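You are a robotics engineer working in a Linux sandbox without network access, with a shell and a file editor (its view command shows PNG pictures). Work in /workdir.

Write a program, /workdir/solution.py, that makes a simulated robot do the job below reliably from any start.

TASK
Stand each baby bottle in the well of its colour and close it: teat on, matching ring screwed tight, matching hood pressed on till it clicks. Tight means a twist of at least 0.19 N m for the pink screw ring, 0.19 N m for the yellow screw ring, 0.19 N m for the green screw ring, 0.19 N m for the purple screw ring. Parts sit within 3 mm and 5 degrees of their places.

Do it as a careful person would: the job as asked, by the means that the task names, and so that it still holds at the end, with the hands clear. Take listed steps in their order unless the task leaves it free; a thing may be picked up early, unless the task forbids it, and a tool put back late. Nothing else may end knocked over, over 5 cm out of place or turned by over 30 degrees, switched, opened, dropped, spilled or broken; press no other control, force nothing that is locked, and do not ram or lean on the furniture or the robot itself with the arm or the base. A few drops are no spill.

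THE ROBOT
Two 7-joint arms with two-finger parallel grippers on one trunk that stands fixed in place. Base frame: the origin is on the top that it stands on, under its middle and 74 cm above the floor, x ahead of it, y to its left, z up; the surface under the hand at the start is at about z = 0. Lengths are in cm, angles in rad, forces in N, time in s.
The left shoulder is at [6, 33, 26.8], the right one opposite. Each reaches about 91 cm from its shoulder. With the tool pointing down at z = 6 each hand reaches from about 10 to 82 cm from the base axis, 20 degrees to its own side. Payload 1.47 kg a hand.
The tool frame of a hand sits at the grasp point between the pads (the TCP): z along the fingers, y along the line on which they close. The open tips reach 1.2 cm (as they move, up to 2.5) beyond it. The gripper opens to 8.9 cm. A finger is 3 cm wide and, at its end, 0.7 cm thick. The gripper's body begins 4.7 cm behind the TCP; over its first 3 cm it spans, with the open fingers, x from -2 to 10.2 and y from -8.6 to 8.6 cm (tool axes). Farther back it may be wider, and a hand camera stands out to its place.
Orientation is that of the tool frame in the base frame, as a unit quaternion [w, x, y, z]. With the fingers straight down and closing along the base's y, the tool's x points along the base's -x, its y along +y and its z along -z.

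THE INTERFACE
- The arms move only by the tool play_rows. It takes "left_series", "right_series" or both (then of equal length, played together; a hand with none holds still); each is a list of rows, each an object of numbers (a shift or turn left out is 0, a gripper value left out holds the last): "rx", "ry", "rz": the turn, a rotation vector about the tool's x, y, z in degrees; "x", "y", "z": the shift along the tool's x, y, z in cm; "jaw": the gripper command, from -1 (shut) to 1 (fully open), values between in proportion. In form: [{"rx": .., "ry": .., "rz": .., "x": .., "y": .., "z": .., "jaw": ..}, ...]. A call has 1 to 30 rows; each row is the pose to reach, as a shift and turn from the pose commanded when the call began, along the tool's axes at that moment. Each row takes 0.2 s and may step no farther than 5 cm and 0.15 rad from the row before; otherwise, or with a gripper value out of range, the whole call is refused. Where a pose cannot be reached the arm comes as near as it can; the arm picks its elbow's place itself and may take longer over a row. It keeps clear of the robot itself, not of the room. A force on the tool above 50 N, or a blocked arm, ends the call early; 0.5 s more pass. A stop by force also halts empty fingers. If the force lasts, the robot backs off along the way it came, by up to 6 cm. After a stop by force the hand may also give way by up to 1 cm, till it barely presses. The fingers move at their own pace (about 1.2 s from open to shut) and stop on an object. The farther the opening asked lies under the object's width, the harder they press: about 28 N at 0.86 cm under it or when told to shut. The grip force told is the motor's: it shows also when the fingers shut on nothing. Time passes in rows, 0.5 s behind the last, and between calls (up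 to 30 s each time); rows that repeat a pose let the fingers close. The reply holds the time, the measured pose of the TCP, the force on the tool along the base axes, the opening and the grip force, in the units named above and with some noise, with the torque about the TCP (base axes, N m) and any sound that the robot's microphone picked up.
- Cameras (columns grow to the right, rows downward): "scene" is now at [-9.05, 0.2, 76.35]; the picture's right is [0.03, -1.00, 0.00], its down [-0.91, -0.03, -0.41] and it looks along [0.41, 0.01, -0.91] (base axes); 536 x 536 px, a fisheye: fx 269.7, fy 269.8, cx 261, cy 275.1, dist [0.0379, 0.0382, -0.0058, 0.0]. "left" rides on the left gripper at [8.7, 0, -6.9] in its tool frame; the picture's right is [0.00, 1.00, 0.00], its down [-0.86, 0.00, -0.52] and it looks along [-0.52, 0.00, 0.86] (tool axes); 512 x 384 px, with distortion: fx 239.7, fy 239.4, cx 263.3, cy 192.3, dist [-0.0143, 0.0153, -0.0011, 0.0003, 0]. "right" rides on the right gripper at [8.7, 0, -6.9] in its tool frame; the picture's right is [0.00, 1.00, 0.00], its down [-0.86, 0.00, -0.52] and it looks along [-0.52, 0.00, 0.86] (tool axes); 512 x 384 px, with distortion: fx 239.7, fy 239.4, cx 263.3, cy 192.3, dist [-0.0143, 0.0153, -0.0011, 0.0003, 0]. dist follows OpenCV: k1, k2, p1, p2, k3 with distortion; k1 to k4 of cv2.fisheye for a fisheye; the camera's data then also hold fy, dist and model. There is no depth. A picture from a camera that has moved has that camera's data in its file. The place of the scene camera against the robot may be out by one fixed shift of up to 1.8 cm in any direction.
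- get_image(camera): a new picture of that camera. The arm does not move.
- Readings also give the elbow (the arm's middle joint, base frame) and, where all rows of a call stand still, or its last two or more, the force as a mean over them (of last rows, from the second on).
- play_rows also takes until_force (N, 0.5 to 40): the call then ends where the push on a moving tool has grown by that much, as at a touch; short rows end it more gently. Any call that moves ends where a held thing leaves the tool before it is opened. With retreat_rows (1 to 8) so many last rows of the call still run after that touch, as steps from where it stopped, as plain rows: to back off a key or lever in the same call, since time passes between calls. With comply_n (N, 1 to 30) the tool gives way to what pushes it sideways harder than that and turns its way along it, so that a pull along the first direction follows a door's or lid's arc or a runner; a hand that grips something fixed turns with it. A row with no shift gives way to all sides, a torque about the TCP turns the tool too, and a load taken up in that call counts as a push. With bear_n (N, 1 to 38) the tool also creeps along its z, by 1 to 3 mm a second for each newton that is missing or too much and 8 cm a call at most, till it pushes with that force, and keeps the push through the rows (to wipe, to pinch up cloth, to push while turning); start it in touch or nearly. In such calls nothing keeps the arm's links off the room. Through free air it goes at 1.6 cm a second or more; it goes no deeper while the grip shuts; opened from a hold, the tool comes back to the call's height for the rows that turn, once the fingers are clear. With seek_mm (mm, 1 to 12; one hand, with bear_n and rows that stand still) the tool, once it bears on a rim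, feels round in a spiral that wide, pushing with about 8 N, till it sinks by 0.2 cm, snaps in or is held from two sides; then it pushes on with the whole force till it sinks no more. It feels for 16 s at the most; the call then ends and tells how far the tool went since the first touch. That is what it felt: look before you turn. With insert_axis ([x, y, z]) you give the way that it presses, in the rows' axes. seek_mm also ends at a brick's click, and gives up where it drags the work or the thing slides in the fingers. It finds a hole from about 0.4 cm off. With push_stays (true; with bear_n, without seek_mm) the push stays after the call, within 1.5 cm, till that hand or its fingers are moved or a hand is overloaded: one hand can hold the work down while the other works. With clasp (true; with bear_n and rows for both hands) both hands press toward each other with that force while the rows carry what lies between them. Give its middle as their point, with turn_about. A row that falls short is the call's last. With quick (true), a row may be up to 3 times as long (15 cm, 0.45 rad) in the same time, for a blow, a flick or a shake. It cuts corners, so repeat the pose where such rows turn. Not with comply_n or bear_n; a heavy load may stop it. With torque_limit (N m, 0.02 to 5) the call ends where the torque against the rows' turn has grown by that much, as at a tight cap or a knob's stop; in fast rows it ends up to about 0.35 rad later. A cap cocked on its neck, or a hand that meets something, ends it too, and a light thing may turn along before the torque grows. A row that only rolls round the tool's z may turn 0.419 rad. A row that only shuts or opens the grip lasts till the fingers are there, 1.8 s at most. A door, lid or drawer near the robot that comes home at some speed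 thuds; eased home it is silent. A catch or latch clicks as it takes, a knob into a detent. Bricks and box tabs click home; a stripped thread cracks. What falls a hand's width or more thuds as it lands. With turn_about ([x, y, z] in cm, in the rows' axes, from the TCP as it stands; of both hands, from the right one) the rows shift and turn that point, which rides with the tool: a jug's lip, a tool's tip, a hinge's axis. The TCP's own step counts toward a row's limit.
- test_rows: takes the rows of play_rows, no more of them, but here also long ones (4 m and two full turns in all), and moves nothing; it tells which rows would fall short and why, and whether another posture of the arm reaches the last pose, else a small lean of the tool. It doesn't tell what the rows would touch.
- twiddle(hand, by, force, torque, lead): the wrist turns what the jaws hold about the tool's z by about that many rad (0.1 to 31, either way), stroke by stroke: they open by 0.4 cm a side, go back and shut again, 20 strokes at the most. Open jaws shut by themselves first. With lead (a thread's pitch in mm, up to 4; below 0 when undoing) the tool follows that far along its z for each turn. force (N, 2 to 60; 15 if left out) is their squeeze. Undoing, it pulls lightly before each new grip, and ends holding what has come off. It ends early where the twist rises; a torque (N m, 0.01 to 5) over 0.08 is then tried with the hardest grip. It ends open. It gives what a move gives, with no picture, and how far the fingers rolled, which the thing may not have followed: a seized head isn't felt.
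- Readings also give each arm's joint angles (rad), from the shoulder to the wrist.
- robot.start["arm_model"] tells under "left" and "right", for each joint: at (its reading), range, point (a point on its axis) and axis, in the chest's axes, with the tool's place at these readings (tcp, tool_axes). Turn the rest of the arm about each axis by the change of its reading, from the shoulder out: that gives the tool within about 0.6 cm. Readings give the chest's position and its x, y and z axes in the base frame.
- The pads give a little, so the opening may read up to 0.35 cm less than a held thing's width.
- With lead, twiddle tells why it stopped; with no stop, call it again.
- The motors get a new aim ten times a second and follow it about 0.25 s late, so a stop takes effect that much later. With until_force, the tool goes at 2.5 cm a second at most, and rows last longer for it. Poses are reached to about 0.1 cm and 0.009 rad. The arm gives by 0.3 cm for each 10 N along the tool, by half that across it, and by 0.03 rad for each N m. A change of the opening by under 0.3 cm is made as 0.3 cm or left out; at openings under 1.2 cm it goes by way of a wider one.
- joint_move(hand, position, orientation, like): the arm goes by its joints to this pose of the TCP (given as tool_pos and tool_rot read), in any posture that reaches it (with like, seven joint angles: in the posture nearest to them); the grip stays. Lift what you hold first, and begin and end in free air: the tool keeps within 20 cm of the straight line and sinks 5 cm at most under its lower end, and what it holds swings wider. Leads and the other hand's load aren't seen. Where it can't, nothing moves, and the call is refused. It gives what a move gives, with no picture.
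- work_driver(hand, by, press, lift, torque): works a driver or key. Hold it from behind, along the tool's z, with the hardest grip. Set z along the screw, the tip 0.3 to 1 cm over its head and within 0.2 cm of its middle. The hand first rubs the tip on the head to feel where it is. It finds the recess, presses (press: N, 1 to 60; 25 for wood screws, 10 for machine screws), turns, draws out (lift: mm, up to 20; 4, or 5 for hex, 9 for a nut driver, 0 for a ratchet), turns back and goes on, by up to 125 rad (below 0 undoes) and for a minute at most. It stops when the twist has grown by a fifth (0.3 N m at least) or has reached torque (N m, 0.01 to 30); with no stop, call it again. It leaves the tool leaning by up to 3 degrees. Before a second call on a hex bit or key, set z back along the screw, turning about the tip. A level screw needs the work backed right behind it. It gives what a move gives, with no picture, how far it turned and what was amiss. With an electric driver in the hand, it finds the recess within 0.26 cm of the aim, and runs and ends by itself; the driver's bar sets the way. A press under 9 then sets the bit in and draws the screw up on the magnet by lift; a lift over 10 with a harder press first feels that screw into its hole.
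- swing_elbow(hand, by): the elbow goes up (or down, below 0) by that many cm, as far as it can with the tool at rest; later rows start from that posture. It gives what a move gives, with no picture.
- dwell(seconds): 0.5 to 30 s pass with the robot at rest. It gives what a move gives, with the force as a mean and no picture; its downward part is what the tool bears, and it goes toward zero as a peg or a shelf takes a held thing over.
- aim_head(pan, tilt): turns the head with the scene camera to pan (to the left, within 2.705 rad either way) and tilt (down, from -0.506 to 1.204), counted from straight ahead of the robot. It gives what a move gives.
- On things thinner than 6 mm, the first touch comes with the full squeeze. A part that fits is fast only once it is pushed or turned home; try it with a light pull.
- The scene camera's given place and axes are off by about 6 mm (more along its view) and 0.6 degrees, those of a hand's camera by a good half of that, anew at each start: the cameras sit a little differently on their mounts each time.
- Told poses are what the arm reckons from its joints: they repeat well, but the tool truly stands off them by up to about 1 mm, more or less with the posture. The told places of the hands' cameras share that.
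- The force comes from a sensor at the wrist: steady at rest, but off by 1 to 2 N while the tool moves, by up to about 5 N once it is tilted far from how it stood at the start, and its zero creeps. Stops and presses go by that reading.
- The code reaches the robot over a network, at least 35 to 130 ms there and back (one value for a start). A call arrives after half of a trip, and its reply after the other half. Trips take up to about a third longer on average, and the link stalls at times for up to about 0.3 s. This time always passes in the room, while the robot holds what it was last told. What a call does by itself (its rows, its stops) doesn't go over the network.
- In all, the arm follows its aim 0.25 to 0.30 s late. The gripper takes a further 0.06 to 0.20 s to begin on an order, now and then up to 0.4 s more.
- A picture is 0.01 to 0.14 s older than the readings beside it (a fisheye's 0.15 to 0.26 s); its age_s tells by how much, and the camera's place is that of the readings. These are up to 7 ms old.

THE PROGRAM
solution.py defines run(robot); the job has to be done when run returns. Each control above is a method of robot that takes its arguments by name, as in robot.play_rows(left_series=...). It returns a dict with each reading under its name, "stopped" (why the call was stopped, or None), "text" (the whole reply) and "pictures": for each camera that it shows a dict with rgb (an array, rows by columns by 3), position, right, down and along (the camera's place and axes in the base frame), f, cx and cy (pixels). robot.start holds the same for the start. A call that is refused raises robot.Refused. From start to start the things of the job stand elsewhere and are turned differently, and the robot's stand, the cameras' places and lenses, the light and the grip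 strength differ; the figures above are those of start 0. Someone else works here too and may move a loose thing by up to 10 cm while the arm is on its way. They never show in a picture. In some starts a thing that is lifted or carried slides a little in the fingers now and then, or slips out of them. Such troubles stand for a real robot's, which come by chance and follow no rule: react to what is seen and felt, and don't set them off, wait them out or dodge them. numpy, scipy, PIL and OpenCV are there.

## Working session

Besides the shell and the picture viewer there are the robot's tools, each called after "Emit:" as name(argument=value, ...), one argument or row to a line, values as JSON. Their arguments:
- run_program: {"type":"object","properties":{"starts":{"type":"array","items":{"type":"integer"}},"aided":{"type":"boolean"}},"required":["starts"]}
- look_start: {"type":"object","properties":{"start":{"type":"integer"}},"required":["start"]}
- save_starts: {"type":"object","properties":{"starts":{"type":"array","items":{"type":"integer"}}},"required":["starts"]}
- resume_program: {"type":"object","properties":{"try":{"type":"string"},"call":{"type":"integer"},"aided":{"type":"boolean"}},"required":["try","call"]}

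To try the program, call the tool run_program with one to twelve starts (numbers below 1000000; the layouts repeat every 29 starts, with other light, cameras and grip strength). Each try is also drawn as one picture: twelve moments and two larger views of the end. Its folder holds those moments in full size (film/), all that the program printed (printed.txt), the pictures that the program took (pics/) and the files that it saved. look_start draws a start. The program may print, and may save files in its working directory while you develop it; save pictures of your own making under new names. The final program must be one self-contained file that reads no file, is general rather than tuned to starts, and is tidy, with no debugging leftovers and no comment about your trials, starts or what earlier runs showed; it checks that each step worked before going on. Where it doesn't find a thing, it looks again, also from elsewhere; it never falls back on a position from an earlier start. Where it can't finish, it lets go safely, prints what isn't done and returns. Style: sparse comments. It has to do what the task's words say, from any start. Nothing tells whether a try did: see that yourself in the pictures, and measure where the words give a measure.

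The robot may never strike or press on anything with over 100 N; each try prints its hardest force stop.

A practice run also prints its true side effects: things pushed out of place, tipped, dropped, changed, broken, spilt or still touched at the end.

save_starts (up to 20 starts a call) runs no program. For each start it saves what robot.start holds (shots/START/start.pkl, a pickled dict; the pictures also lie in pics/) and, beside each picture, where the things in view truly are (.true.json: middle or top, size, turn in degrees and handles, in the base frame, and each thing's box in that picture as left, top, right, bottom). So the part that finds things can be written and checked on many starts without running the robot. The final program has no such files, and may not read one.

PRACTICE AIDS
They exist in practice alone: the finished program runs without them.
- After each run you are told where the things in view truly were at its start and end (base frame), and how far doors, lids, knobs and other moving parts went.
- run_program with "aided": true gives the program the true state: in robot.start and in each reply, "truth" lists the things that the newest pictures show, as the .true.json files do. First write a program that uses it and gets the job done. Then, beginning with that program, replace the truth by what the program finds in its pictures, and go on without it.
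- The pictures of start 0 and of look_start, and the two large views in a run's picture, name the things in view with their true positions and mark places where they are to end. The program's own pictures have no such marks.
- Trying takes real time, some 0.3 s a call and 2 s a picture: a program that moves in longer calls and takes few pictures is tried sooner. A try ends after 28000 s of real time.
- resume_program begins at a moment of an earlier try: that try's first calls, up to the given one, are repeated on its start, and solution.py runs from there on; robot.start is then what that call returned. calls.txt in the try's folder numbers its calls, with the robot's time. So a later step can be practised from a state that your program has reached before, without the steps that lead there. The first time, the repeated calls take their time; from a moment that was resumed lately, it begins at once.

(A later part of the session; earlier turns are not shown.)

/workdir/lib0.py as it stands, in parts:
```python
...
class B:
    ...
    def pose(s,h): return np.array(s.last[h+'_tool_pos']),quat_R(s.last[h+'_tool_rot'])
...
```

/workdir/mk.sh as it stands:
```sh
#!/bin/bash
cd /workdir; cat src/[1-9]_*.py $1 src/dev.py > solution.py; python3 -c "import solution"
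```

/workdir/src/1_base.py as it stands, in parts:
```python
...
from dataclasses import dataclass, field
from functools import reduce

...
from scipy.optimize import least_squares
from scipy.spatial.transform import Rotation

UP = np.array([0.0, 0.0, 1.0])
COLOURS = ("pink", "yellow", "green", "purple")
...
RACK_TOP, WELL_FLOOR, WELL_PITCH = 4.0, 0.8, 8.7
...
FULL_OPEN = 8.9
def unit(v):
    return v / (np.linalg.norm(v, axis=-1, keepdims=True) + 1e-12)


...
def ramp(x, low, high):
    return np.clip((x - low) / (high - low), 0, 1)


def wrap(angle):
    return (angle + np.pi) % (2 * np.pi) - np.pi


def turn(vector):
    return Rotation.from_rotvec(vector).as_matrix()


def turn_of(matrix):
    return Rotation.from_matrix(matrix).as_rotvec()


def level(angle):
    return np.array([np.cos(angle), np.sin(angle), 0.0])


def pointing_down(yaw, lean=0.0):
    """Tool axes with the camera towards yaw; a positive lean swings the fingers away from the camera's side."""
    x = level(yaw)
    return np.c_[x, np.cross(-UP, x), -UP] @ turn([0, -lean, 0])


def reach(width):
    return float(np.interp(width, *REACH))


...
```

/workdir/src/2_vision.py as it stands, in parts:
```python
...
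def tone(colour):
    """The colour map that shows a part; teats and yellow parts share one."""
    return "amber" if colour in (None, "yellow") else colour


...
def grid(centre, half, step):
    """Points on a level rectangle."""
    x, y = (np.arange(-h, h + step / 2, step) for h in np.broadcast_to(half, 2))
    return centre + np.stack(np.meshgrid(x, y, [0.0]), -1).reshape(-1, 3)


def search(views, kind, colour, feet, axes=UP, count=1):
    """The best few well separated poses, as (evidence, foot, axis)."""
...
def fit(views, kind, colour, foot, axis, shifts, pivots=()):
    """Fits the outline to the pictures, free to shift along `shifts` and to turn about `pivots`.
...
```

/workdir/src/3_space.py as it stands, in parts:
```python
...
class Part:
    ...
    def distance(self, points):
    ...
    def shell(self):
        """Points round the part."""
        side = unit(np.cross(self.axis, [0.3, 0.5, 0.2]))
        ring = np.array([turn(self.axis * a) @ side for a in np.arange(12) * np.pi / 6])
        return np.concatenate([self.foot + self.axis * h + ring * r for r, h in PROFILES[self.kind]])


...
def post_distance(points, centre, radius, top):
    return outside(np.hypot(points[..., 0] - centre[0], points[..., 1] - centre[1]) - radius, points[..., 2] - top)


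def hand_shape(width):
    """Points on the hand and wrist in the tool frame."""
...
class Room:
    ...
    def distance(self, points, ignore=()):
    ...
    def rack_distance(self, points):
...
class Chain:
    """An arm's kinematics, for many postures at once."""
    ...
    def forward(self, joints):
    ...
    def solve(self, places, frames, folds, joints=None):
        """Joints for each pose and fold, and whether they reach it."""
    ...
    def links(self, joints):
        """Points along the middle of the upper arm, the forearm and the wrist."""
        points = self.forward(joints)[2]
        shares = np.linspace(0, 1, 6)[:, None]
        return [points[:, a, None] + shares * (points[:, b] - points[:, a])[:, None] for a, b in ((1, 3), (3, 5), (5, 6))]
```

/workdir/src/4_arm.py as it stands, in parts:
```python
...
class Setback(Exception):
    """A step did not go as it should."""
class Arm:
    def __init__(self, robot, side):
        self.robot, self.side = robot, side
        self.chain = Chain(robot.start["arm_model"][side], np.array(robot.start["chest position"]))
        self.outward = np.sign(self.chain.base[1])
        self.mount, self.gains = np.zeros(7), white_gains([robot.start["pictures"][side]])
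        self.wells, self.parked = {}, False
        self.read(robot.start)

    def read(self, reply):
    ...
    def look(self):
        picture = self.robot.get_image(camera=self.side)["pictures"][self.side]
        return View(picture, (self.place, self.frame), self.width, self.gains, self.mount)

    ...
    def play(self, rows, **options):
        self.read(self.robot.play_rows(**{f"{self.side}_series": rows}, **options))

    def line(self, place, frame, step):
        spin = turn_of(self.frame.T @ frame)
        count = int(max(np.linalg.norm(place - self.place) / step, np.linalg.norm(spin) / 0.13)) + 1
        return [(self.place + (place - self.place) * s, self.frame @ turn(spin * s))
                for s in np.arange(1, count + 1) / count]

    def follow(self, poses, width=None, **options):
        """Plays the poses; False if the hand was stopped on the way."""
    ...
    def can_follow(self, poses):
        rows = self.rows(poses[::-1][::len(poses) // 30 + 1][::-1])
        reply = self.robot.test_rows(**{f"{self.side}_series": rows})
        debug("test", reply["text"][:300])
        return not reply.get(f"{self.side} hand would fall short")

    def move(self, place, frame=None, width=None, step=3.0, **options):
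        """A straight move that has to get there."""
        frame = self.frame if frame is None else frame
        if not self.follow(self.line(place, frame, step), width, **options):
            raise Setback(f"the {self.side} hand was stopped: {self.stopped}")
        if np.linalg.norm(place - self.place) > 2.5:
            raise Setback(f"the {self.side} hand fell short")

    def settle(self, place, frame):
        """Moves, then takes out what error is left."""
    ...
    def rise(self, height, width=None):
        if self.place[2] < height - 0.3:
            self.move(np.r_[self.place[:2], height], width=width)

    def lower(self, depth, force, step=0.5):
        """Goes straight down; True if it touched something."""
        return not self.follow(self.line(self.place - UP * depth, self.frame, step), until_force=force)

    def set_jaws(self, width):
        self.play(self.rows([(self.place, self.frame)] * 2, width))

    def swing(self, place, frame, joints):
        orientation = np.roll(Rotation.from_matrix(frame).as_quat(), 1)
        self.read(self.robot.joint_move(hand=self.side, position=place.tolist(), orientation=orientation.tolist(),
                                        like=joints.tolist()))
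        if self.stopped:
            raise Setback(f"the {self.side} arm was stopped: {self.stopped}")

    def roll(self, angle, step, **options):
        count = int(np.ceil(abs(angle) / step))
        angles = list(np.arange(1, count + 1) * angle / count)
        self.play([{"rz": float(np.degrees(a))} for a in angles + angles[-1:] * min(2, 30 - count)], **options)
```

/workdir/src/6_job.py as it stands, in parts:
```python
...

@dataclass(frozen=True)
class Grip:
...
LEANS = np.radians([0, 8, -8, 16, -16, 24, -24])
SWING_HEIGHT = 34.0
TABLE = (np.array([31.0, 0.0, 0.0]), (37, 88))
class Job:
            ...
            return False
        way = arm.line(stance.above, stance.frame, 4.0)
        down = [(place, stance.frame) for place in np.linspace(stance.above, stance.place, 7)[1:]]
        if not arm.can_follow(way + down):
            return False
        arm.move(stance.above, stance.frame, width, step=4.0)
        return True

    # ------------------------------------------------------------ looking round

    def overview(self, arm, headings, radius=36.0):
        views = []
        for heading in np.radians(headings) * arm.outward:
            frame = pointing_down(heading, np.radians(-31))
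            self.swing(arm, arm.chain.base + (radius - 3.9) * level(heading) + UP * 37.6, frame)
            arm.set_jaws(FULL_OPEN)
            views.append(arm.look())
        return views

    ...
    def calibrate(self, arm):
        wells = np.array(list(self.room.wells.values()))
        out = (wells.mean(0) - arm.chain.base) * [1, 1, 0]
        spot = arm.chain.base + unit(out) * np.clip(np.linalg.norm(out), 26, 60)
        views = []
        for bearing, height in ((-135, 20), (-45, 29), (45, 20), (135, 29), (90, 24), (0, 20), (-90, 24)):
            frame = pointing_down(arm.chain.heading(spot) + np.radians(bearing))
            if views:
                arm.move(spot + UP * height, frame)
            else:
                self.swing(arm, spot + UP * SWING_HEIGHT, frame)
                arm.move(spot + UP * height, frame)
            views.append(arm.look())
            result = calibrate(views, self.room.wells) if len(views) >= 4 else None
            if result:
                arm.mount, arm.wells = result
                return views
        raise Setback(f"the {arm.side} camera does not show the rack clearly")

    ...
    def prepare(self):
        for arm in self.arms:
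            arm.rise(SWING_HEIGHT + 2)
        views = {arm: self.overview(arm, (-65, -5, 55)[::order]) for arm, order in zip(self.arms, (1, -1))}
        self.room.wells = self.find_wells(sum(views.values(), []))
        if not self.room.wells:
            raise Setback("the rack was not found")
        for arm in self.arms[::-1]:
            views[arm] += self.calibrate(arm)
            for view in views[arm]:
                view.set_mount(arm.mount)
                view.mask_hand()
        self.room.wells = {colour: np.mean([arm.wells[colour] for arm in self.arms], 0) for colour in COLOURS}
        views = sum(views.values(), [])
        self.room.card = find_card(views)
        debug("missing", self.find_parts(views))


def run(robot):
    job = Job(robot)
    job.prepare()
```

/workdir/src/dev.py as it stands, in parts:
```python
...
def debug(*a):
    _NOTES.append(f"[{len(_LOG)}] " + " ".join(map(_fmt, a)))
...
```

```bash
cd /workdir; cat > src/5_plan.py <<'E'


# ---------------------------------------------------------------- choosing how to hold the hand

@dataclass(frozen=True)
class Grip:
    tips: float       # height of the fingertips above the foot
    opening: float
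    closing: float
    held: tuple       # the opening read while the part is held
    rests_at: float   # height of the foot when it is set down in its place
    passes_at: float  # height that the foot keeps on the way there
    leans: tuple


GRIPS = {
    "bottle": Grip(7.0, 7.2, 0.0, (4.7, 5.7), WELL_FLOOR, 6.0, (0, 8, -8, 16, -16, 22, 28, 35)),
    "teat": Grip(0.9, 5.8, 2.4, (2.45, 4.4), 11.9, 14.0, (0, 8, -8, 16, -16, 22, -24, 27, -32, -40)),
    "ring": Grip(0.3, 7.0, 0.0, (5.1, 5.9), 11.8, 17.5, (0, 8, -8, 16, -16, 22, -24, 27, -32, -40)),
    "hood": Grip(1.9, 7.0, 0.0, (4.9, 5.9), 13.0, 17.5, (0, 8, -8, 16, -16, 22, -24, 27, -32, -40)),
}
HOVER = 21.0


def hold_point(kind, lean):
    """Where an upright part's foot lies in the tool frame, so that the pads' low corner keeps its height."""
    grip = GRIPS[kind]
    crossing = np.array([1.3 * lean, 0, reach(np.mean(grip.held))])
    height = grip.tips + (1.5 - abs(crossing[0])) * abs(np.sin(lean))
    return crossing - height * UP @ pointing_down(0, lean)


@dataclass
class Stance:
    arm: Arm
    place: np.ndarray
    frame: np.ndarray
    lean: float
    fold: int
    cost: float
    above: np.ndarray
    joints: np.ndarray


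def robot_distance(points, arms):
    """Distance to the robot's fixed parts: the arms' bases and the camera's pole."""
    gaps = [post_distance(points, np.zeros(2), 5.5, 7.0), post_distance(points, np.zeros(2), 4.0, 80.0)]
    gaps += [post_distance(points, arm.chain.base, 6.4, 33.0) for arm in arms]
    return reduce(np.minimum, gaps)


def nearness(gap, tight, roomy):
    """A cost that is nothing at a roomy gap, 6 at a tight one and barred below it."""
    return np.where(gap < tight, np.inf, 6 * ramp(gap, roomy, tight) ** 2)


def stances(arm, arms, room, places, frames, leans, width, hover, between=()):
    """Which poses the arm can come down to from the hover height, cheapest first.

    The parts `between` the fingers only have to keep clear of the rest of the hand.
    """
    shape = hand_shape(width)
    hands = places[:, None] + shape @ frames.swapaxes(1, 2)
    cost = nearness(room.distance(hands, between).min(1), 0.2, 2.0) + nearness(hands[..., 2].min(1), 0.1, 0.2)
    cost += nearness(robot_distance(hands, arms).min(1), -0.3, 2.0) + np.abs(leans) / 0.2
    for part in between:
        cost += nearness(part.distance(hands[:, shape[:, 2] < -4]).min(1), 0.2, 0.8)
    index = np.argsort(cost)[:min(np.isfinite(cost).sum(), 150)]
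    if not len(index):
        return []
    index, folds = (a.ravel() for a in np.meshgrid(index, range(len(Chain.FOLDS))))
    places, frames = places[index], frames[index]
    above = np.c_[places[:, :2], np.maximum(places[:, 2] + 3, hover)]
    joints, reached = arm.chain.solve(places, frames, folds)
    joints_above, reached_above = arm.chain.solve(above, frames, folds, joints)
    cost = cost[index] + 4.0 * (folds > 0) + ramp(np.abs(joints[:, 6]), 1.8, 3.0) + ramp(joints[:, 3], 2.9, 3.1)
    cost += ((np.linalg.norm(places - arm.chain.base, axis=1) - 40) / 30) ** 2
    cost[~(reached & reached_above) | (np.abs(joints_above - joints).max(1) > 2)] = np.inf
    other = next(other for other in arms if other is not arm)
    for posture, tcp in ((joints, places), (joints_above, above)):
        upper, fore, wrist = arm.chain.links(posture)
        limbs = np.concatenate([upper[:, 3:], fore, wrist], 1)
        cost += nearness(np.minimum(robot_distance(limbs, arms), room.distance(limbs)).min(1) - 4.5, -1.0, 2.0) / 2
        cost += ramp(post_distance(limbs, other.chain.base, 0, 45).min(1), 24, 12) / 2
        gap = np.linalg.norm(((upper - tcp[:, None]) @ frames)[:, :, None] - shape[::7], axis=-1).min((1, 2))
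        cost += nearness(gap - 6.0, -0.5, 2.0) / 2
    return [Stance(arm, places[i], frames[i], leans[index[i]], folds[i], cost[i], above[i], joints_above[i])
            for i in np.argsort(cost) if np.isfinite(cost[i])]


def stances_round(arm, arms, room, foot, holds, width, hover, between=()):
    """Stances at any yaw round a foot; holds maps each lean to where the foot lies in the tool frame."""
    yaws, leans = (a.ravel() for a in np.meshgrid(np.radians(np.arange(0, 360, 10)), list(holds)))
    frames = np.array([pointing_down(yaw, lean) for yaw, lean in zip(yaws, leans)])
    places = foot - np.array([frame @ holds[lean] for frame, lean in zip(frames, leans)])
    return stances(arm, arms, room, places, frames, leans, width, hover, between)


def varied(choices, count):
    """The first few stances that differ clearly from each other."""
    kept = []
    for stance in choices:
        if all(stance.arm is not k.arm or stance.fold != k.fold or np.linalg.norm(stance.frame - k.frame) > 0.13 * len(kept) ** 0.5
               for k in kept):
            kept.append(stance)
            if len(kept) == count:
                break
    return kept
E
python3 - <<'E'
s=open('/workdir/src/6_job.py').read()
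a=s.index('@dataclass(frozen'); b=s.index('SWING_HEIGHT =')
s=s[:a]+s[b:]
a=s.index('    def swing(self'); b=s.index('    # ------------------------------------------------------------ looking round')
s=s[:a]+'''    def other(self, arm):
        return self.arms[arm is self.arms[0]]

    def swing(self, arm, place, frame, fold=0, joints=None, busy_at=None):
        """Takes the hand, high above everything, to a pose at least as high."""
        self.withdraw(arm)
        self.park(self.other(arm), place if busy_at is None else busy_at)
        joints, _ = arm.chain.solve(place[None], frame[None], np.array([fold]), joints)
        arm.parked = None
        arm.swing(place, frame, joints[0])

    def gate(self, arm, place):
        """The high place from which the hand comes down to another."""
        spots = grid(np.r_[place[:2], SWING_HEIGHT], 30, 1.0)
        own, other = (np.linalg.norm((spots - a.chain.base)[:, :2], axis=1) for a in (arm, self.other(arm)))
        fitting = (own > 26) & (own < 60) & (other > 26) & (np.hypot(spots[:, 0], spots[:, 1]) > 20) & (spots[:, 0] > 6)
        return spots[np.argmin(np.linalg.norm(spots - place, axis=1) + 100 * ~fitting)]

    def withdraw(self, arm):
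        if arm.place[2] < SWING_HEIGHT - 2:
            arm.rise(HOVER)
            arm.move(self.gate(arm, arm.place), step=4.5)

    def park(self, arm, busy_at):
        """Turns the arm away from where the other hand is to work."""
        near = np.linalg.norm((busy_at - arm.chain.base)[:2]) < 34
        away = (arm.outward * arm.chain.heading(2 * arm.chain.base - busy_at)) % (2 * np.pi)
        heading = arm.outward * (np.clip(away, 1.3, 2.85) if near else 1.5)
        if arm.parked is None or near and abs(arm.parked - heading) > 0.2:
            self.withdraw(arm)
            place, frame = arm.chain.base + 48 * level(heading) + UP * 44, pointing_down(heading)
            arm.swing(place, frame, arm.chain.solve(place[None], frame[None], np.array([0]))[0][0])
            arm.parked = heading

    def enter(self, stance, width, busy_at=None):
        """Brings the empty hand to the stance's hover height; False if the arm cannot go down from there."""
        arm = stance.arm
        try:
            self.swing(arm, self.gate(arm, stance.place), stance.frame, stance.fold, stance.joints[None],
                       stance.place if busy_at is None else busy_at)
        except self.robot.Refused as refusal:
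            debug("refused", refusal)
            return False
        if not arm.can_follow(arm.line(stance.above, stance.frame, 4.0) + descent(stance)):
            return False
        arm.move(stance.above, stance.frame, width, step=4.0)
        return True

'''+s[b:]
s=s.replace('''            self.swing(arm, arm.chain.base + (radius - 3.9) * level(heading) + UP * 37.6, frame)
            arm.set_jaws(FULL_OPEN)
''','''            self.swing(arm, arm.chain.base + (radius - 3.9) * level(heading) + UP * 37.6, frame)
''').replace("arm.rise(SWING_HEIGHT + 2)","arm.move(np.r_[arm.place[:2], SWING_HEIGHT + 2], width=FULL_OPEN)")
s=s.replace("26, 60)\n        views = []","26, 48)\n        self.swing(arm, spot + UP * SWING_HEIGHT, pointing_down(arm.chain.heading(spot) - 2.3))\n        views = []")
s=s.replace('''            if views:
                arm.move(spot + UP * height, frame)
            else:
                self.swing(arm, spot + UP * SWING_HEIGHT, frame)
                arm.move(spot + UP * height, frame)
''','''            if not arm.can_follow(arm.line(spot + UP * height, frame, 3.0)):
                continue
            arm.move(spot + UP * height, frame)
''')
a=s.index('def run(robot)')
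s=s[:a].rstrip()+'\n'
open('/workdir/src/6_job.py','w').write(s)
s=open('/workdir/src/4_arm.py').read()
s=s.replace("self.wells, self.parked = {}, False","self.wells, self.parked = {}, None")
open('/workdir/src/4_arm.py','w').write(s)
s=open('/workdir/src/5_plan.py').read()
s+='''

def descent(stance):
    return [(place, stance.frame) for place in np.linspace(stance.above, stance.place, 6)[1:]]
'''
open('/workdir/src/5_plan.py','w').write(s)
E
cat > src/7_work.py <<'E'

    # ------------------------------------------------------------ keeping track of the parts

    def locate(self, view, part, half=1.5):
        """Where the part stands, if the view shows it within `half` of where it was."""
        feet = grid(part.foot, half, 0.25 if half < 2 else 0.5)
        for other in self.room.parts:
            if other is not part and not other.home and tone(other.colour) == tone(part.colour):
                feet = feet[np.linalg.norm(feet - other.foot, axis=1) > 3.5]
        feet = feet[self.room.rack_distance(feet) > 1.5]
        for score, start, _ in search([view], part.kind, part.colour, feet):
            foot, _, quality = fit([view], part.kind, part.colour, start, UP, np.eye(3)[:2])
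            debug("locate", part, half, "score", score, "quality", quality, foot)
            if quality > 0.5 and score > (0.08 if half < 2 else 0.25):
                return foot
        return None

    def follow_part(self, arm, part):
        """Looks at the part; True if it is still about where it was."""
        view = arm.look()
        foot = self.locate(view, part)
        if foot is None:
            foot = self.locate(view, part, 13.0)
        if foot is None:
            raise Setback(f"the {part} is not where it was")
        still = np.linalg.norm(foot - part.foot) < 1.0
        part.foot = foot
        return still

    # ------------------------------------------------------------ picking up and setting down

    def stack(self, colour):
        return [part for part in self.room.parts if part.home == colour]

    def seat(self, arm, kind, colour):
        return np.r_[arm.wells[colour][:2], GRIPS[kind].rests_at]

    def choices(self, part, colour):
        """Stances to pick the part up with, ordered by how well they also suit setting it in its place."""
        grip, rated = GRIPS[part.kind], []
        holds = {lean: hold_point(part.kind, lean) for lean in np.radians(grip.leans)}
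        for arm in self.arms:
            picks = stances_round(arm, self.arms, self.room, part.foot, holds, grip.opening, HOVER, [part])
            puts = stances_round(arm, self.arms, self.room, self.seat(arm, part.kind, colour),
                                 {s.lean: holds[s.lean] for s in picks}, grip.opening, HOVER + 3, self.stack(colour)) if picks else []
            best = {}
            for put in puts:
                best.setdefault(put.lean, put.cost)
            rated += [(pick.cost + best[pick.lean], pick) for pick in picks if pick.lean in best]
        return [pick for _, pick in sorted(rated, key=lambda entry: entry[0])]

    def pick(self, part, colour):
        grip = GRIPS[part.kind]
        for _ in range(4):
            stance = next((s for s in varied(self.choices(part, colour), 10) if self.enter(s, grip.opening)), None)
            if stance is None:
                raise Setback(f"the {part} is out of reach")
            arm, offset = stance.arm, stance.place - part.foot
            debug("pick", part, arm.side, "lean", np.degrees(stance.lean), "fold", stance.fold, "cost", stance.cost)
            for height in (part.height - grip.tips + 2.0, 0.0, None):
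                if not self.follow_part(arm, part):
                    debug("MOVED", part)
                    break
                arm.settle(np.r_[(part.foot + offset)[:2], arm.place[2]], stance.frame)
                if height is None:
                    arm.settle(part.foot + offset, stance.frame)
                    arm.set_jaws(grip.closing)
                    if not grip.held[0] < arm.width < grip.held[1]:
                        debug("MISSED", part)
                        arm.set_jaws(grip.opening)
                        break
                    self.room.parts.remove(part)
                    return stance, (part.foot - arm.place) @ arm.frame
                if arm.lower(arm.place[2] - offset[2] - height, 6):
                    debug("TOUCHED", part)
                    break
            arm.rise(HOVER)
        raise Setback(f"the {part} could not be picked up")

    def carry_path(self, arm, goal, load):
        """The lowest clear way to the stance's hover pose."""
        shares = np.linspace(0, 1, 21)[:, None]
        curve, frames, _, _ = arm.chain.forward(arm.joints + shares * (goal.joints - arm.joints))
        yaws = np.unwrap(np.arctan2(frames[:, 1, 1], frames[:, 0, 1]))
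        spin = wrap(np.arctan2(goal.frame[1, 1], goal.frame[0, 1]) - np.arctan2(arm.frame[1, 1], arm.frame[0, 1]))
        spin += 2 * np.pi * np.round((yaws[-1] - yaws[0] - spin) / (2 * np.pi))
        frames = turn(shares * spin * UP) @ arm.frame
        straight = arm.place + shares * (goal.above - arm.place)
        shape = np.r_[hand_shape(arm.width), load]
        for height in goal.above[2] + np.array([0, 3, 6, 9, 14, 22]):
            for blend in (0, 0.5, 1):
                path = np.c_[(straight + blend * (curve - straight))[:, :2], np.full(len(shares), height)]
                radius = np.linalg.norm((path - arm.chain.base)[:, :2], axis=1)
                points = path[:, None] + shape @ frames.swapaxes(1, 2)
                fixed = robot_distance(points, self.arms).min(1)
                if (radius.min() > min(24, radius[0] - 1, radius[-1] - 1) and self.room.distance(points).min() > 0.9
                        and fixed.min() > min(2, fixed[0] - 0.3, fixed[-1] - 0.3)):
                    yield path, frames

    def carry(self, arm, part, colour, lean, hold):
        grip = GRIPS[part.kind]
        seat = self.seat(arm, part.kind, colour)
        load = Part(part.kind, part.colour, hold, UP @ arm.frame).shell()
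        hover = grip.passes_at - (arm.frame @ hold)[2]
        goals = stances_round(arm, self.arms, self.room, seat, {lean: hold}, grip.opening, hover, self.stack(colour))
        goals.sort(key=lambda goal: goal.cost + 0.4 * np.abs(goal.joints - arm.joints)[[2, 4, 6]].sum())
        for goal in varied(goals, 8):
            for path, frames in islice(self.carry_path(arm, goal, load), 2):
                poses = dense([(arm.place, arm.frame)] + list(zip(path, frames)) + [(goal.above, goal.frame)], 3.0)
                if arm.can_follow(poses + descent(goal)):
                    debug("carry at", path[0, 2], "goal cost", goal.cost)
                    if not arm.follow(poses):
                        raise Setback(f"the {part} was lost on the way: {arm.stopped}")
                    return goal
        raise Setback(f"no way to carry the {part}")

    def in_hand(self, arm, part, hold, axis):
        view = arm.look()
        foot, found, quality = fit([view], part.kind, part.colour, arm.place + arm.frame @ hold, arm.frame @ axis,
                                   arm.frame.T, arm.frame[:, 1])
        debug("in hand", part, "quality", quality, "shift", (foot - arm.place) @ arm.frame - hold, "axis", found @ arm.frame - axis, "foot", foot)

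    def bring(self, part, colour):
        grip = GRIPS[part.kind]
        stance, hold = self.pick(part, colour)
        arm = stance.arm
        axis = UP @ arm.frame
        self.in_hand(arm, part, hold, axis)
        goal = self.carry(arm, part, colour, stance.lean, hold)
        arm.settle(goal.above, goal.frame)
        self.in_hand(arm, part, hold, axis)
        touched = arm.lower(arm.place[2] - goal.place[2] + 1.0, 4 if part.kind != "bottle" else 6, 0.3)
        debug("put", part, touched, "error", arm.place - goal.place, arm.force)
        self.in_hand(arm, part, hold, axis)
        part.foot, part.home = self.seat(arm, part.kind, colour), colour
        self.room.parts.append(part)
        arm.set_jaws(grip.opening)
        arm.rise(HOVER + 3)
        arm.look()
        return arm

    def over_bottle(self, colour, height, width, roll):
        """Brings an upright hand over the bottle, with room to roll by this much."""
        choices = []
        for arm in self.arms:
            for stance in stances_round(arm, self.arms, self.room, np.r_[arm.wells[colour][:2], height], {0.0: np.zeros(3)},
                                        width, HOVER + 1, self.stack(colour)):
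                if stance.fold == 0:
                    choices.append(stance)
        return choices

    def screw(self, colour):
        choices = self.over_bottle(colour, 14.3, 7.0, 0)
        arm = choices[0].arm
        sign = np.sign(arm.chain.forward(choices[0].joints[None])[3][0, 6, 2])
        stance = max((s for s in choices if s.arm is arm), key=lambda s: s.joints[6] * sign)
        if not self.enter(stance, 7.0):
            raise Setback("no way to screw")
        spot = stance.place * [1, 1, 0]
        span = 5.2
        inward = unit(arm.chain.base - spot)
        for stroke, (height, press) in enumerate([(14.25, 11), (14.0, 11), (13.9, 11), (15.0, 37), (15.0, 37)]):
            arm.settle(spot + UP * height, stance.frame)
            arm.set_jaws(0)
            debug("stroke", stroke, "width", arm.width, arm.place)
            if press < 20:
                arm.roll(span, 0.3, bear_n=press, torque_limit=0.25)
            else:
                arm.play([{"z": 0.0}] * 6, bear_n=press)
                debug("  pressed", arm.place - spot, arm.force, arm.torque, "inward", inward)
                arm.roll(1.2, 0.06, bear_n=press, torque_limit=0.35)
            debug("  turned", arm.stopped, arm.place - spot, arm.force, arm.torque, arm.width)
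            done = turn_of(stance.frame.T @ arm.frame)[2] % (2 * np.pi)
            arm.move(arm.place + UP * (press * 0.045), width=None)
            arm.set_jaws(7.0)
            arm.move(spot + UP * 17.0)
            arm.roll(-done, 0.4)
            arm.look()
        arm.rise(HOVER + 3)

    def press(self, arm, colour):
        stance = self.over_bottle(colour, 19.6, 1.0, 0)[0]
        if not self.enter(stance, 0.0):
            raise Setback("no way to press")
        arm = stance.arm
        arm.settle(stance.above, stance.frame)
        arm.set_jaws(0)
        arm.lower(4, 3, 0.3)
        debug("hood touch", arm.place, arm.force, arm.text[-200:] if "heard" in arm.text else "")
        arm.play([{"z": 0.0}] * 8, bear_n=24)
        debug("hood press", arm.place, arm.force, "heard" in arm.text)
        arm.rise(HOVER + 3)
        arm.settle(stance.above, stance.frame)
        arm.lower(4, 3, 0.3)
        debug("hood touch", arm.place, arm.force)
        arm.rise(HOVER + 3)
        arm.look()

    def work(self):
        for kind in ("bottle", "teat", "ring", "hood"):
            for colour in COLOURS:
                try:
                    loose = [p for p in self.room.parts if p.kind == kind and p.colour in (None, colour) and not p.home]
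                    part = max(loose, key=lambda p: p.foot[1])
                    debug("=====", colour, kind)
                    arm = self.bring(part, colour)
                    if kind == "ring":
                        self.screw(colour)
                    if kind == "hood":
                        self.press(arm, colour)
                except Setback as setback:
                    print(colour, kind, setback)
                    debug("SETBACK", setback)
                    for arm in self.arms:
                        if arm.parked is None:
                            arm.look()
                            self.withdraw(arm)
                            arm.look()
                    return


def run(robot):
    job = Job(robot)
    job.prepare()
    job.work()
E
cat >> src/5_plan.py <<'E'


def dense(poses, step):
    """The way through the poses in rows of at most this step."""
    places, frames = np.array([p for p, _ in poses]), Rotation.from_matrix([f for _, f in poses])
    lengths = np.maximum(np.linalg.norm(np.diff(places, axis=0), axis=1) / step, (frames[:-1].inv() * frames[1:]).magnitude() / 0.12)
    marks = np.r_[0, np.cumsum(lengths + 1e-6)]
    at = np.linspace(0, marks[-1], int(marks[-1]) + 2)[1:]
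    return list(zip(np.array([np.interp(at, marks, c) for c in places.T]).T, Slerp(marks, frames)(at).as_matrix()))
E
sed -i 's/^from functools import reduce/&\nfrom itertools import islice/; s/import Rotation$/import Rotation, Slerp/' src/1_base.py; ./mk.sh
```

```text
(no output)
```

Emit:
run_program(
  starts=[0],
  aided=true,
)

```text
start 0: the program ran to its end; ended at 645 s after 437 calls; force stops 0; side effects: none; picture: runs/021_start0/film.png
truly, at the start (base frame, cm): pink baby bottle middle [52.7, -27.6, 5.8], turned 43.0 degrees; bottle teat middle [21.4, 38.7, 2.2], turned -135.0 degrees; yellow baby bottle middle [32.6, 26.2, 5.8], turned -28.0 degrees; bottle teat middle [18.7, -21.4, 2.2], turned -134.0 degrees; green baby bottle middle [9.5, -11.4, 5.8], turned 1.0 degrees; bottle teat middle [33.0, -10.7, 2.2], turned -52.0 degrees; purple baby bottle middle [41.8, 19.4, 5.8], turned 0.0 degrees; bottle teat middle [8.3, 18.9, 2.2], turned 135.0 degrees; pink screw ring middle [35.6, -20.5, 0.9], turned 109.0 degrees; pink bottle hood middle [32.7, 14.9, 2.3], turned -77.0 degrees; yellow screw ring middle [30.2, -42.7, 0.9], turned 113.0 degrees; yellow bottle hood middle [42.4, 6.7, 2.3], turned -77.0 degrees; green screw ring middle [34.3, 2.3, 0.9], turned -90.0 degrees; green bottle hood middle [42.3, -48.3, 2.3], turned 76.0 degrees; purple screw ring middle [17.9, 28.8, 0.9], turned 16.0 degrees; purple bottle hood middle [43.0, -3.4, 2.3], turned -75.0 degrees
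truly, at the end (base frame, cm): pink baby bottle middle [25.3, 14.0, 6.9], turned -47.0 degrees; bottle teat middle [26.1, 14.6, 13.3], turned 39.0 degrees; yellow baby bottle middle [28.3, 6.4, 6.0], turned -38.0 degrees; bottle teat middle [24.8, -12.4, 13.6], turned -127.0 degrees; green baby bottle middle [25.0, -4.5, 6.6], turned 21.0 degrees; bottle teat middle [24.3, -5.0, 13.4], turned -43.0 degrees; purple baby bottle middle [25.0, -13.2, 6.6], turned -49.0 degrees; bottle teat middle [34.3, 1.9, 3.5], turned -117.0 degrees; pink screw ring middle [33.8, 24.4, 0.9], turned -4.0 degrees; pink bottle hood middle [32.7, 14.9, 2.3], turned -77.0 degrees; yellow screw ring middle [38.3, 6.3, 2.7], turned 106.0 degrees; yellow bottle hood middle [42.6, 6.7, 2.3], turned -77.0 degrees; green screw ring middle [34.4, 1.9, 0.9], turned -92.0 degrees; green bottle hood middle [42.3, -48.3, 2.3], turned 76.0 degrees; purple screw ring middle [17.9, 28.8, 0.9], turned 16.0 degrees; purple bottle hood middle [43.0, -3.4, 2.3], turned -75.0 degrees
green ring the green ring is not where it was
```

```bash
cd /workdir; grep -v "test \|rejected\|locate" runs/021_start0/notes.txt | cut -c1-190 | head -110
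```

```text
[29] calibration 14 sightings, error 0.20 [ 0.07  0.36  0.18  0.01 -0.01 -0.    0.   24.96 -0.21 -1.57]
[44] calibration 14 sightings, error 0.25 [ 0.    0.5   0.33 -0.    0.    0.    0.   24.97  0.03 -1.56]
[44] card (4.91, ([62.  9.  0.], -0.05))
[44] found ring green [34.  2.  0.] 4.83
[44] found hood purple [43.  -3.5  0. ] 4.54
[44] found teat None [ 33. -11.   0.] 4.32
[44] found teat None [ 18.5 -21.5   0. ] 3.98
[44] found hood yellow [42.5  6.5  0. ] 3.68
[44] found ring purple [17.5 29.   0. ] 3.53
[44] found hood pink [32.5 15.   0. ] 3.43
[44] found teat None [ 8. 19.  0.] 3.08
[44] found ring pink [ 35.5 -20.5   0. ] 2.68
[44] found teat None [21.  38.5  0. ] 2.01
[44] found ring yellow [ 30. -43.   0.] 1.32
[44] found bottle green [  9.5 -11.5   0. ] 1.27
[44] found bottle yellow [32.5 26.   0. ] 1.05
[44] found bottle purple [41.5 19.5  0. ] 1.01
[44] found bottle pink [ 52.5 -28.    0. ] 0.89
[44] found hood green [ 42.  -48.5   0. ] 0.55
[44] missing ()
[44] ===== pink bottle
[49] pick pink bottle right lean 0.00 fold 0 cost 0.07
[62] in hand pink bottle quality 0.92 shift [-0.56  0.03  0.8 ] axis [ 0.  0. -0.] foot [ 52.05 -27.33  -0.8 ]
[63] carry at 15.28 goal cost 0.13
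[65] in hand pink bottle quality 0.94 shift [-0.31 -0.01  0.88] axis [-0.03 -0.    0.  ] foot [24.61 12.76  5.17]
[66] put pink bottle True error [ 0.08 -0.01 -0.  ] [ 0.1 -0.3  0.2]
[67] in hand pink bottle quality 0.84 shift [-0.39 -0.05  1.02] axis [-0.04  0.    0.  ] foot [24.63 12.72 -0.22]
[70] ===== yellow bottle
[75] pick yellow bottle left lean 0.00 fold 0 cost 0.14
[88] in hand yellow bottle quality 0.92 shift [-0.23 -0.01  0.49] axis [-0.01  0.    0.  ] foot [32.43 25.82 -0.49]
[89] carry at 24.21 goal cost 0.07
[94] in hand yellow bottle quality 0.94 shift [-0.05  0.03  0.93] axis [-0.06 -0.    0.  ] foot [24.98  4.3   5.04]
[95] put yellow bottle True error [ 0.02 -0.03  2.05] [0.4 0.3 1. ]
[96] in hand yellow bottle quality 0.88 shift [0.03 0.03 0.62] axis [-0.05 -0.    0.  ] foot [25.05  4.35  2.23]
[99] ===== green bottle
[104] pick green bottle left lean -8.00 fold 0 cost 0.83
[117] in hand green bottle quality 1.00 shift [-0.33 -0.02  0.89] axis [-0.02 -0.   -0.  ] foot [  9.81 -11.14  -0.93]
[118] carry at 15.43 goal cost 0.71
[121] in hand green bottle quality 0.98 shift [-0.39  0.01  0.64] axis [-0. -0. -0.] foot [25.15 -4.05  5.34]
[122] put green bottle True error [ 0.01  0.02 -0.02] [0.3 0.6 1.4]
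[123] in hand green bottle quality 0.97 shift [-0.56 -0.03  1.12] axis [-0.01  0.   -0.  ] foot [25.24 -3.96 -0.41]
[126] ===== purple bottle
[130] pick purple bottle left lean 0.00 fold 0 cost 0.00
[138] in hand purple bottle quality 0.92 shift [-0.22  0.06  0.43] axis [-0.01 -0.    0.  ] foot [41.39 19.58 -0.43]
[139] carry at 15.26 goal cost 0.13
[142] in hand purple bottle quality 0.92 shift [-0.31  0.03  0.46] axis [0. 0. 0.] foot [ 24.98 -12.65   5.57]
[143] put purple bottle True error [-0.01 -0.02 -0.01] [ 0.2 -0.2  0.4]
[144] in hand purple bottle quality 0.87 shift [-0.29  0.06  0.58] axis [-0.01 -0.    0.  ] foot [ 24.98 -12.7    0.21]
[147] ===== pink teat
[168] pick teat right lean 16.00 fold 0 cost 3.13
[183] in hand teat quality 0.80 shift [-0.09  0.05 -0.64] axis [ 0.22  0.   -0.04] foot [21.2  38.77  0.64]
[184] carry at 18.58 goal cost 1.55
[189] in hand teat quality 0.88 shift [-0.14  0.06 -0.55] axis [ 0.2  -0.   -0.03] foot [25.04 12.72 15.45]
[190] put teat True error [ 0.07 -0.    0.17] [ 0.2 -0.2  0.1]
[191] in hand teat quality 0.88 shift [-0.22  0.04 -0.64] axis [ 0.21  0.   -0.04] foot [24.99 12.86 12.75]
[194] ===== yellow teat
[199] pick teat right lean -16.00 fold 0 cost 2.34
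[214] in hand teat quality 0.97 shift [ 0.02 -0.    0.16] axis [-0.11  0.   -0.02] foot [ 8.61 18.63 -0.15]
[215] carry at 18.72 goal cost 1.42
[220] in hand teat quality 0.76 shift [0.18 0.02 0.04] axis [-0.1  -0.   -0.02] foot [24.89  4.3  14.92]
[221] put teat True error [0.02 0.06 1.69] [ 0.4 -0.6 -0.2]
[222] in hand teat quality 0.75 shift [ 0.13  0.01 -0.06] axis [-0.07  0.   -0.02] foot [24.92  4.28 13.69]
[225] ===== green teat
[229] pick teat right lean 8.00 fold 0 cost 1.53
[240] in hand teat quality 0.50 shift [-0.29  0.02 -0.28] axis [ 0.24 -0.   -0.  ] foot [ 32.37 -10.92   0.32]
[241] carry at 18.46 goal cost 0.70
[246] in hand teat quality 0.63 shift [ 0.11 -0.07 -0.42] axis [ 0. -0. -0.] foot [25.15 -4.48 15.25]
[247] put teat True error [0.02 0.1  0.22] [0.  0.1 0.2]
[248] in hand teat quality 0.80 shift [ 0.05  0.01 -0.61] axis [ 0.06  0.   -0.01] foot [25.12 -4.4  12.71]
[251] ===== purple teat
[256] pick teat left lean 0.00 fold 0 cost 1.19
[266] in hand teat quality 0.88 shift [ 0.17  0.03 -0.04] axis [-0.1  0.   0. ] foot [ 18.58 -21.12   0.04]
[267] carry at 18.26 goal cost 0.16
[269] in hand teat quality 0.70 shift [ 0.08  0.   -0.09] axis [-0.03  0.    0.  ] foot [ 25.06 -13.07  14.99]
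[270] put teat True error [ 0.02 -0.05  0.19] [ 0.5 -0.3  1.6]
[271] in hand teat quality 0.92 shift [ 0.32  0.12 -0.39] axis [-0.11  0.    0.01] foot [ 25.07 -13.41  12.48]
[274] ===== pink ring
[279] pick pink ring right lean 0.00 fold 0 cost 0.07
[290] in hand pink ring quality 1.00 shift [ 0.12 -0.03 -0.06] axis [-0.02 -0.    0.  ] foot [ 35.31 -20.58   0.06]
[291] carry at 20.01 goal cost 0.15
[295] in hand pink ring quality 1.00 shift [ 0.   -0.05  0.01] axis [ 0.02 -0.    0.  ] foot [24.93 12.84 17.51]
[296] put pink ring True error [-0.03  0.03  2.74] [0.1 0.3 0.5]
[297] in hand pink ring quality 1.00 shift [-0.03 -0.01  0.06] axis [ 0.05 -0.    0.  ] foot [24.92 12.86 14.48]
[309] stroke 0 width 5.56 [24.88 13.02 14.25]
[310]   turned stopped in row 19 (left hand): the torque grew by the amount asked; the commanded pose is now the measured one [ 0.21 -0.16 12.8 ] [0.5 0.2 0.5] [-0.02  0.08 -0.01] 5.36
[317] stroke 1 width 4.16 [25.22 12.97 14.75]
[318]   turned stopped in row 4 (left hand): the held thing left the tool; the commanded pose is now the measured one [ 0.16 -0.17 14.81] [0.6 1.1 3.9] [ 0.03  0.16 -0.01] 2.73
[325] stroke 2 width 5.95 [25.21 12.89 14.21]
[326]   turned None [ 0.25 -0.02 14.59] [ 1.8  3.3 10.5] [0.19 0.1  0.02] 5.33
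[334] stroke 3 width 2.24 [24.94 13.08 14.99]
[335]   pressed [ 0.21 -0.16 14.36] [-7.5  9.3 35. ] [0.51 0.6  0.  ] inward [-0.69  0.73  0.  ]
[336]   turned stopped in row 3 (left hand): the torque grew by the amount asked; the commanded pose is now the measured one [ 0.2  -0.22 14.69] [-2.1  3.7 10.3] [ 0.21  0.27 -0.07] 2.24
[343] stroke 4 width 2.24 [24.92 13.13 15.  ]
[344]   pressed [ 0.25 -0.04 14.4 ] [-6.  11.2 36.3] [ 0.62  0.57 -0.11] inward [-0.69  0.73  0.  ]
[345]   turned stopped in row 3 (left hand): the torque grew by the amount asked; the commanded pose is now the measured one [ 0.23  0.01 14.66] [-2.1  3.8 10. ] [ 0.22  0.29 -0.08] 2.24
[351] ===== yellow ring
[356] pick yellow ring right lean 0.00 fold 0 cost 0.67
[366] in hand yellow ring quality 1.00 shift [ 0.13 -0.09 -0.15] axis [-0.01  0.    0.  ] foot [ 29.92 -42.86   0.15]
[367] carry at 20.00 goal cost 0.02
[371] in hand yellow ring quality 0.79 shift [ 0.3  -0.04 -0.19] axis [ 0.  0. -0.] foot [24.68  4.27 17.67]
[372] put yellow ring True error [-0.03 -0.06  1.59] [ 0.  -0.4 -0.3]
[373] in hand yellow ring quality 0.84 shift [ 0.09 -0.07 -0.08] axis [0.05 0.   0.  ] foot [24.83  4.08 13.47]
[385] stroke 0 width 2.31 [24.99  4.57 13.93]
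[386]   turned stopped in row 9 (left hand): the held thing left the tool; the commanded pose is now the measured one [ 0.6  -0.14 14.06] [3.2 0.1 2.6] [-0.01 -0.05 -0.03] 0.00
[393] stroke 1 width 0.00 [25.05  4.28 14.34]
[394]   turned stopped in row 4 (left hand): the held thing left the tool; the commanded pose is now the measured one [ 0.15 -0.24 14.35] [ 0.1 -1.2  2.4] [ 0.04  0.04 -0.01] 0.00
[403] stroke 2 width 0.00 [25.01  4.33 13.9 ]
[404]   turned stopped in row 4 (left hand): the held thing left the tool; the commanded pose is now the measured one [ 0.18 -0.21 13.89] [ 0.7 -0.2  2.2] [ 0.09  0.09 -0.02] 0.00
[411] stroke 3 width 0.00 [24.9   4.46 15.08]
[412]   pressed [ 0.54 -0.48 13.56] [ 2.5  3.1 31.6] [ 0.5   0.03 -0.08] inward [-0.55  0.83  0.  ]
```

```bash
cd /workdir; python3 lg.py runs/021_start0 49 98 "" | cut -c1-210 | grep -v "^ " | head -0; python3 lg.py runs/021_start0 56 70 "pink baby" | cut -c1-230; python3 lg.py runs/021_start0 84 98 "yellow baby" | cut -c1-230
```

```text
56 play r n1 t101 [ 52.5  -27.69  15.88] yaw-40 ln0 F[0.3, 0.4, -0.7] Tz0.0 w7.2/0.0   [52.7, -27.6, 5.8]/0/43
57 play r n1 t102 [ 52.47 -27.7   15.75] yaw-40 ln0 F[0.6, 0.4, -0.5] Tz0.0 w7.2/0.2   [52.7, -27.6, 5.8]/0/43
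58 play r n1 t103 [ 52.58 -27.72  15.87] yaw-40 ln0 F[0.0, 0.1, -0.6] Tz-0.01 w7.2/0.1   [52.7, -27.6, 5.8]/0/43
59 play r n14 t106 [ 52.53 -27.69   9.24] yaw-40 ln0 F[0.0, 0.0, -0.4] Tz0.0 w7.2/0.0 {'until_force': 6}  [52.7, -27.6, 5.8]/0/43
60 img right [52.7, -27.6, 5.8]/0/43
      [60] locate pink bottle 1.50 score 0.19 quality 0.75 [ 52.51 -27.67   0.  ]
61 play r n2 t108 [ 52.53 -27.69   9.28] yaw-40 ln0 F[-0.3, 0.1, 0.2] Tz0.0 w5.2/24.2   [52.7, -27.7, 5.8]/0/43
62 img right [52.7, -27.7, 5.8]/0/43
      [62] in hand pink bottle quality 0.92 shift [-0.56  0.03  0.8 ] axis [ 0.  0. -0.] foot [ 52.05 -27.33  -0.8 ]
63 test every row is in reach [52.7, -27.7, 5.8]/0/43
      [63] carry at 15.28 goal cost 0.13
64 play r n19 t112 [24.97 12.85 15.33] yaw20 ln0 F[0.4, 0.3, -0.9] Tz0.0 w5.2/24.0   [25.0, 13.0, 11.9]/0/103
65 img right [25.0, 13.0, 11.8]/0/103
      [65] in hand pink bottle quality 0.94 shift [-0.31 -0.01  0.88] axis [-0.03 -0.    0.  ] foot [24.61 12.76  5.17]
66 play r n21 t117 [25.07 12.82 10.08] yaw20 ln0 F[0.1, -0.3, 0.2] Tz-0.01 w5.2/24.1 {'until_force': 6} ["stopped in row 20 (right hand): the force on the tool changed by as much as was asked; the commanded pose now lies on the ro
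      [66] put pink bottle True error [ 0.08 -0.01 -0.  ] [ 0.1 -0.3  0.2]
67 img right [25.1, 13.0, 6.6]/0/103
      [67] in hand pink bottle quality 0.84 shift [-0.39 -0.05  1.02] axis [-0.04  0.    0.  ] foot [24.63 12.72 -0.22]
68 play r n2 t119 [25.07 12.83 10.07] yaw20 ln0 F[0.1, 0.1, -0.6] Tz0.0 w7.2/0.1   [25.1, 13.0, 6.6]/0/103
69 play r n5 t120 [24.94 12.74 23.99] yaw20 ln0 F[0.4, 0.0, -0.9] Tz0.0 w7.2/0.0   [25.1, 13.0, 6.6]/0/103
70 img right [25.1, 13.0, 6.6]/0/103
      [70] ===== yellow bottle
84 play l n1 t142 [32.54 26.02  9.28] yaw80 ln0 F[0.2, -0.1, 0.3] Tz-0.01 w7.2/0.0   [32.6, 26.2, 5.8]/0/-28
85 play l n1 t142 [32.42 26.02  9.3 ] yaw80 ln0 F[0.3, 0.0, 0.5] Tz-0.01 w7.2/0.0   [32.6, 26.2, 5.8]/0/-28
86 play l n1 t143 [32.52 26.03  9.19] yaw80 ln0 F[0.5, -0.1, 0.1] Tz-0.01 w7.2/0.0   [32.6, 26.2, 5.8]/0/-28
87 play l n2 t145 [32.55 26.11  9.21] yaw80 ln0 F[0.7, 0.2, 1.0] Tz-0.01 w5.12/25.0   [32.6, 26.2, 5.8]/0/-27
88 img left [32.6, 26.2, 5.8]/0/-27
      [88] in hand yellow bottle quality 0.92 shift [-0.23 -0.01  0.49] axis [-0.01  0.    0.  ] foot [32.43 25.82 -0.49]
89 test every row is in reach [32.6, 26.2, 5.8]/0/-27
      [89] carry at 24.21 goal cost 0.07
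90 play l n16 t149 [24.91  4.43 15.22] yaw50 ln0 F[0.4, -0.1, 0.1] Tz-0.01 w5.12/25.2   [25.0, 4.4, 11.8]/1/-58
91 play l n1 t150 [25.1   4.44 15.22] yaw50 ln0 F[0.5, -0.4, 0.2] Tz0.0 w5.12/25.4   [25.2, 4.5, 11.8]/0/-58
92 play l n1 t151 [25.01  4.56 15.18] yaw50 ln0 F[0.6, 0.0, 0.4] Tz-0.01 w5.12/24.6   [25.1, 4.6, 11.8]/0/-58
93 play l n1 t152 [25.01  4.45 15.18] yaw50 ln0 F[0.9, 0.0, 0.2] Tz-0.01 w5.12/24.8   [25.1, 4.5, 11.8]/1/-57
94 img left [25.1, 4.5, 11.8]/1/-57
      [94] in hand yellow bottle quality 0.94 shift [-0.05  0.03  0.93] axis [-0.06 -0.    0.  ] foot [24.98  4.3   5.04]
95 play l n21 t155 [25.03  4.43 12.06] yaw50 ln0 F[0.4, 0.3, 1.0] Tz0.0 w5.12/25.4 {'until_force': 6} ["stopped in row 13 (left hand): the force on the tool changed by as much as was asked; the commanded pose now lies on the row's
      [95] put yellow bottle True error [ 0.02 -0.03  2.05] [0.4 0.3 1. ]
96 img left [25.1, 4.5, 8.7]/1/-57
      [96] in hand yellow bottle quality 0.88 shift [0.03 0.03 0.62] axis [-0.05 -0.    0.  ] foot [25.05  4.35  2.23]
97 play l n2 t156 [25.03  4.43 12.06] yaw50 ln0 F[0.6, 0.1, 0.4] Tz-0.01 w7.23/0.0   [23.8, 3.5, 7.5]/19/-62
98 play l n4 t158 [24.97  4.45 24.08] yaw50 ln0 F[0.3, -0.2, 0.2] Tz-0.01 w7.23/0.2   [23.8, 3.5, 7.5]/19/-62
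```

```bash
cd /workdir; P=runs/021_start0/pics; ls $P | grep png | tr '\n' ' ' | cut -c1-1500
```

```text
000_left.png 000_right.png 000_scene.png 006_left.png 009_left.png 011_left.png 015_right.png 017_right.png 019_right.png 024_right.png 028_right.png 031_right.png 035_right.png 043_left.png 046_left.png 050_left.png 053_left.png 061_right.png 067_right.png 073_right.png 075_right.png 079_right.png 081_right.png 085_right.png 092_left.png 095_left.png 100_left.png 106_left.png 113_left.png 115_left.png 118_left.png 125_left.png 131_left.png 136_left.png 139_left.png 143_left.png 146_left.png 149_left.png 154_left.png 158_left.png 160_left.png 162_left.png 167_left.png 169_left.png 172_left.png 197_right.png 202_right.png 207_right.png 212_right.png 218_right.png 221_right.png 224_right.png 230_right.png 234_right.png 237_right.png 246_right.png 252_right.png 254_right.png 257_right.png 263_right.png 267_right.png 269_right.png 273_right.png 280_right.png 282_right.png 285_right.png 292_left.png 295_left.png 298_left.png 301_left.png 304_left.png 307_left.png 310_left.png 316_right.png 320_right.png 324_right.png 327_right.png 332_right.png 334_right.png 337_right.png 354_left.png 362_left.png 371_left.png 381_left.png 391_left.png 398_right.png 401_right.png 403_right.png 407_right.png 413_right.png 415_right.png 418_right.png 434_left.png 442_left.png 452_left.png 462_left.png 472_left.png 479_left.png 480_left.png 482_left.png 
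```

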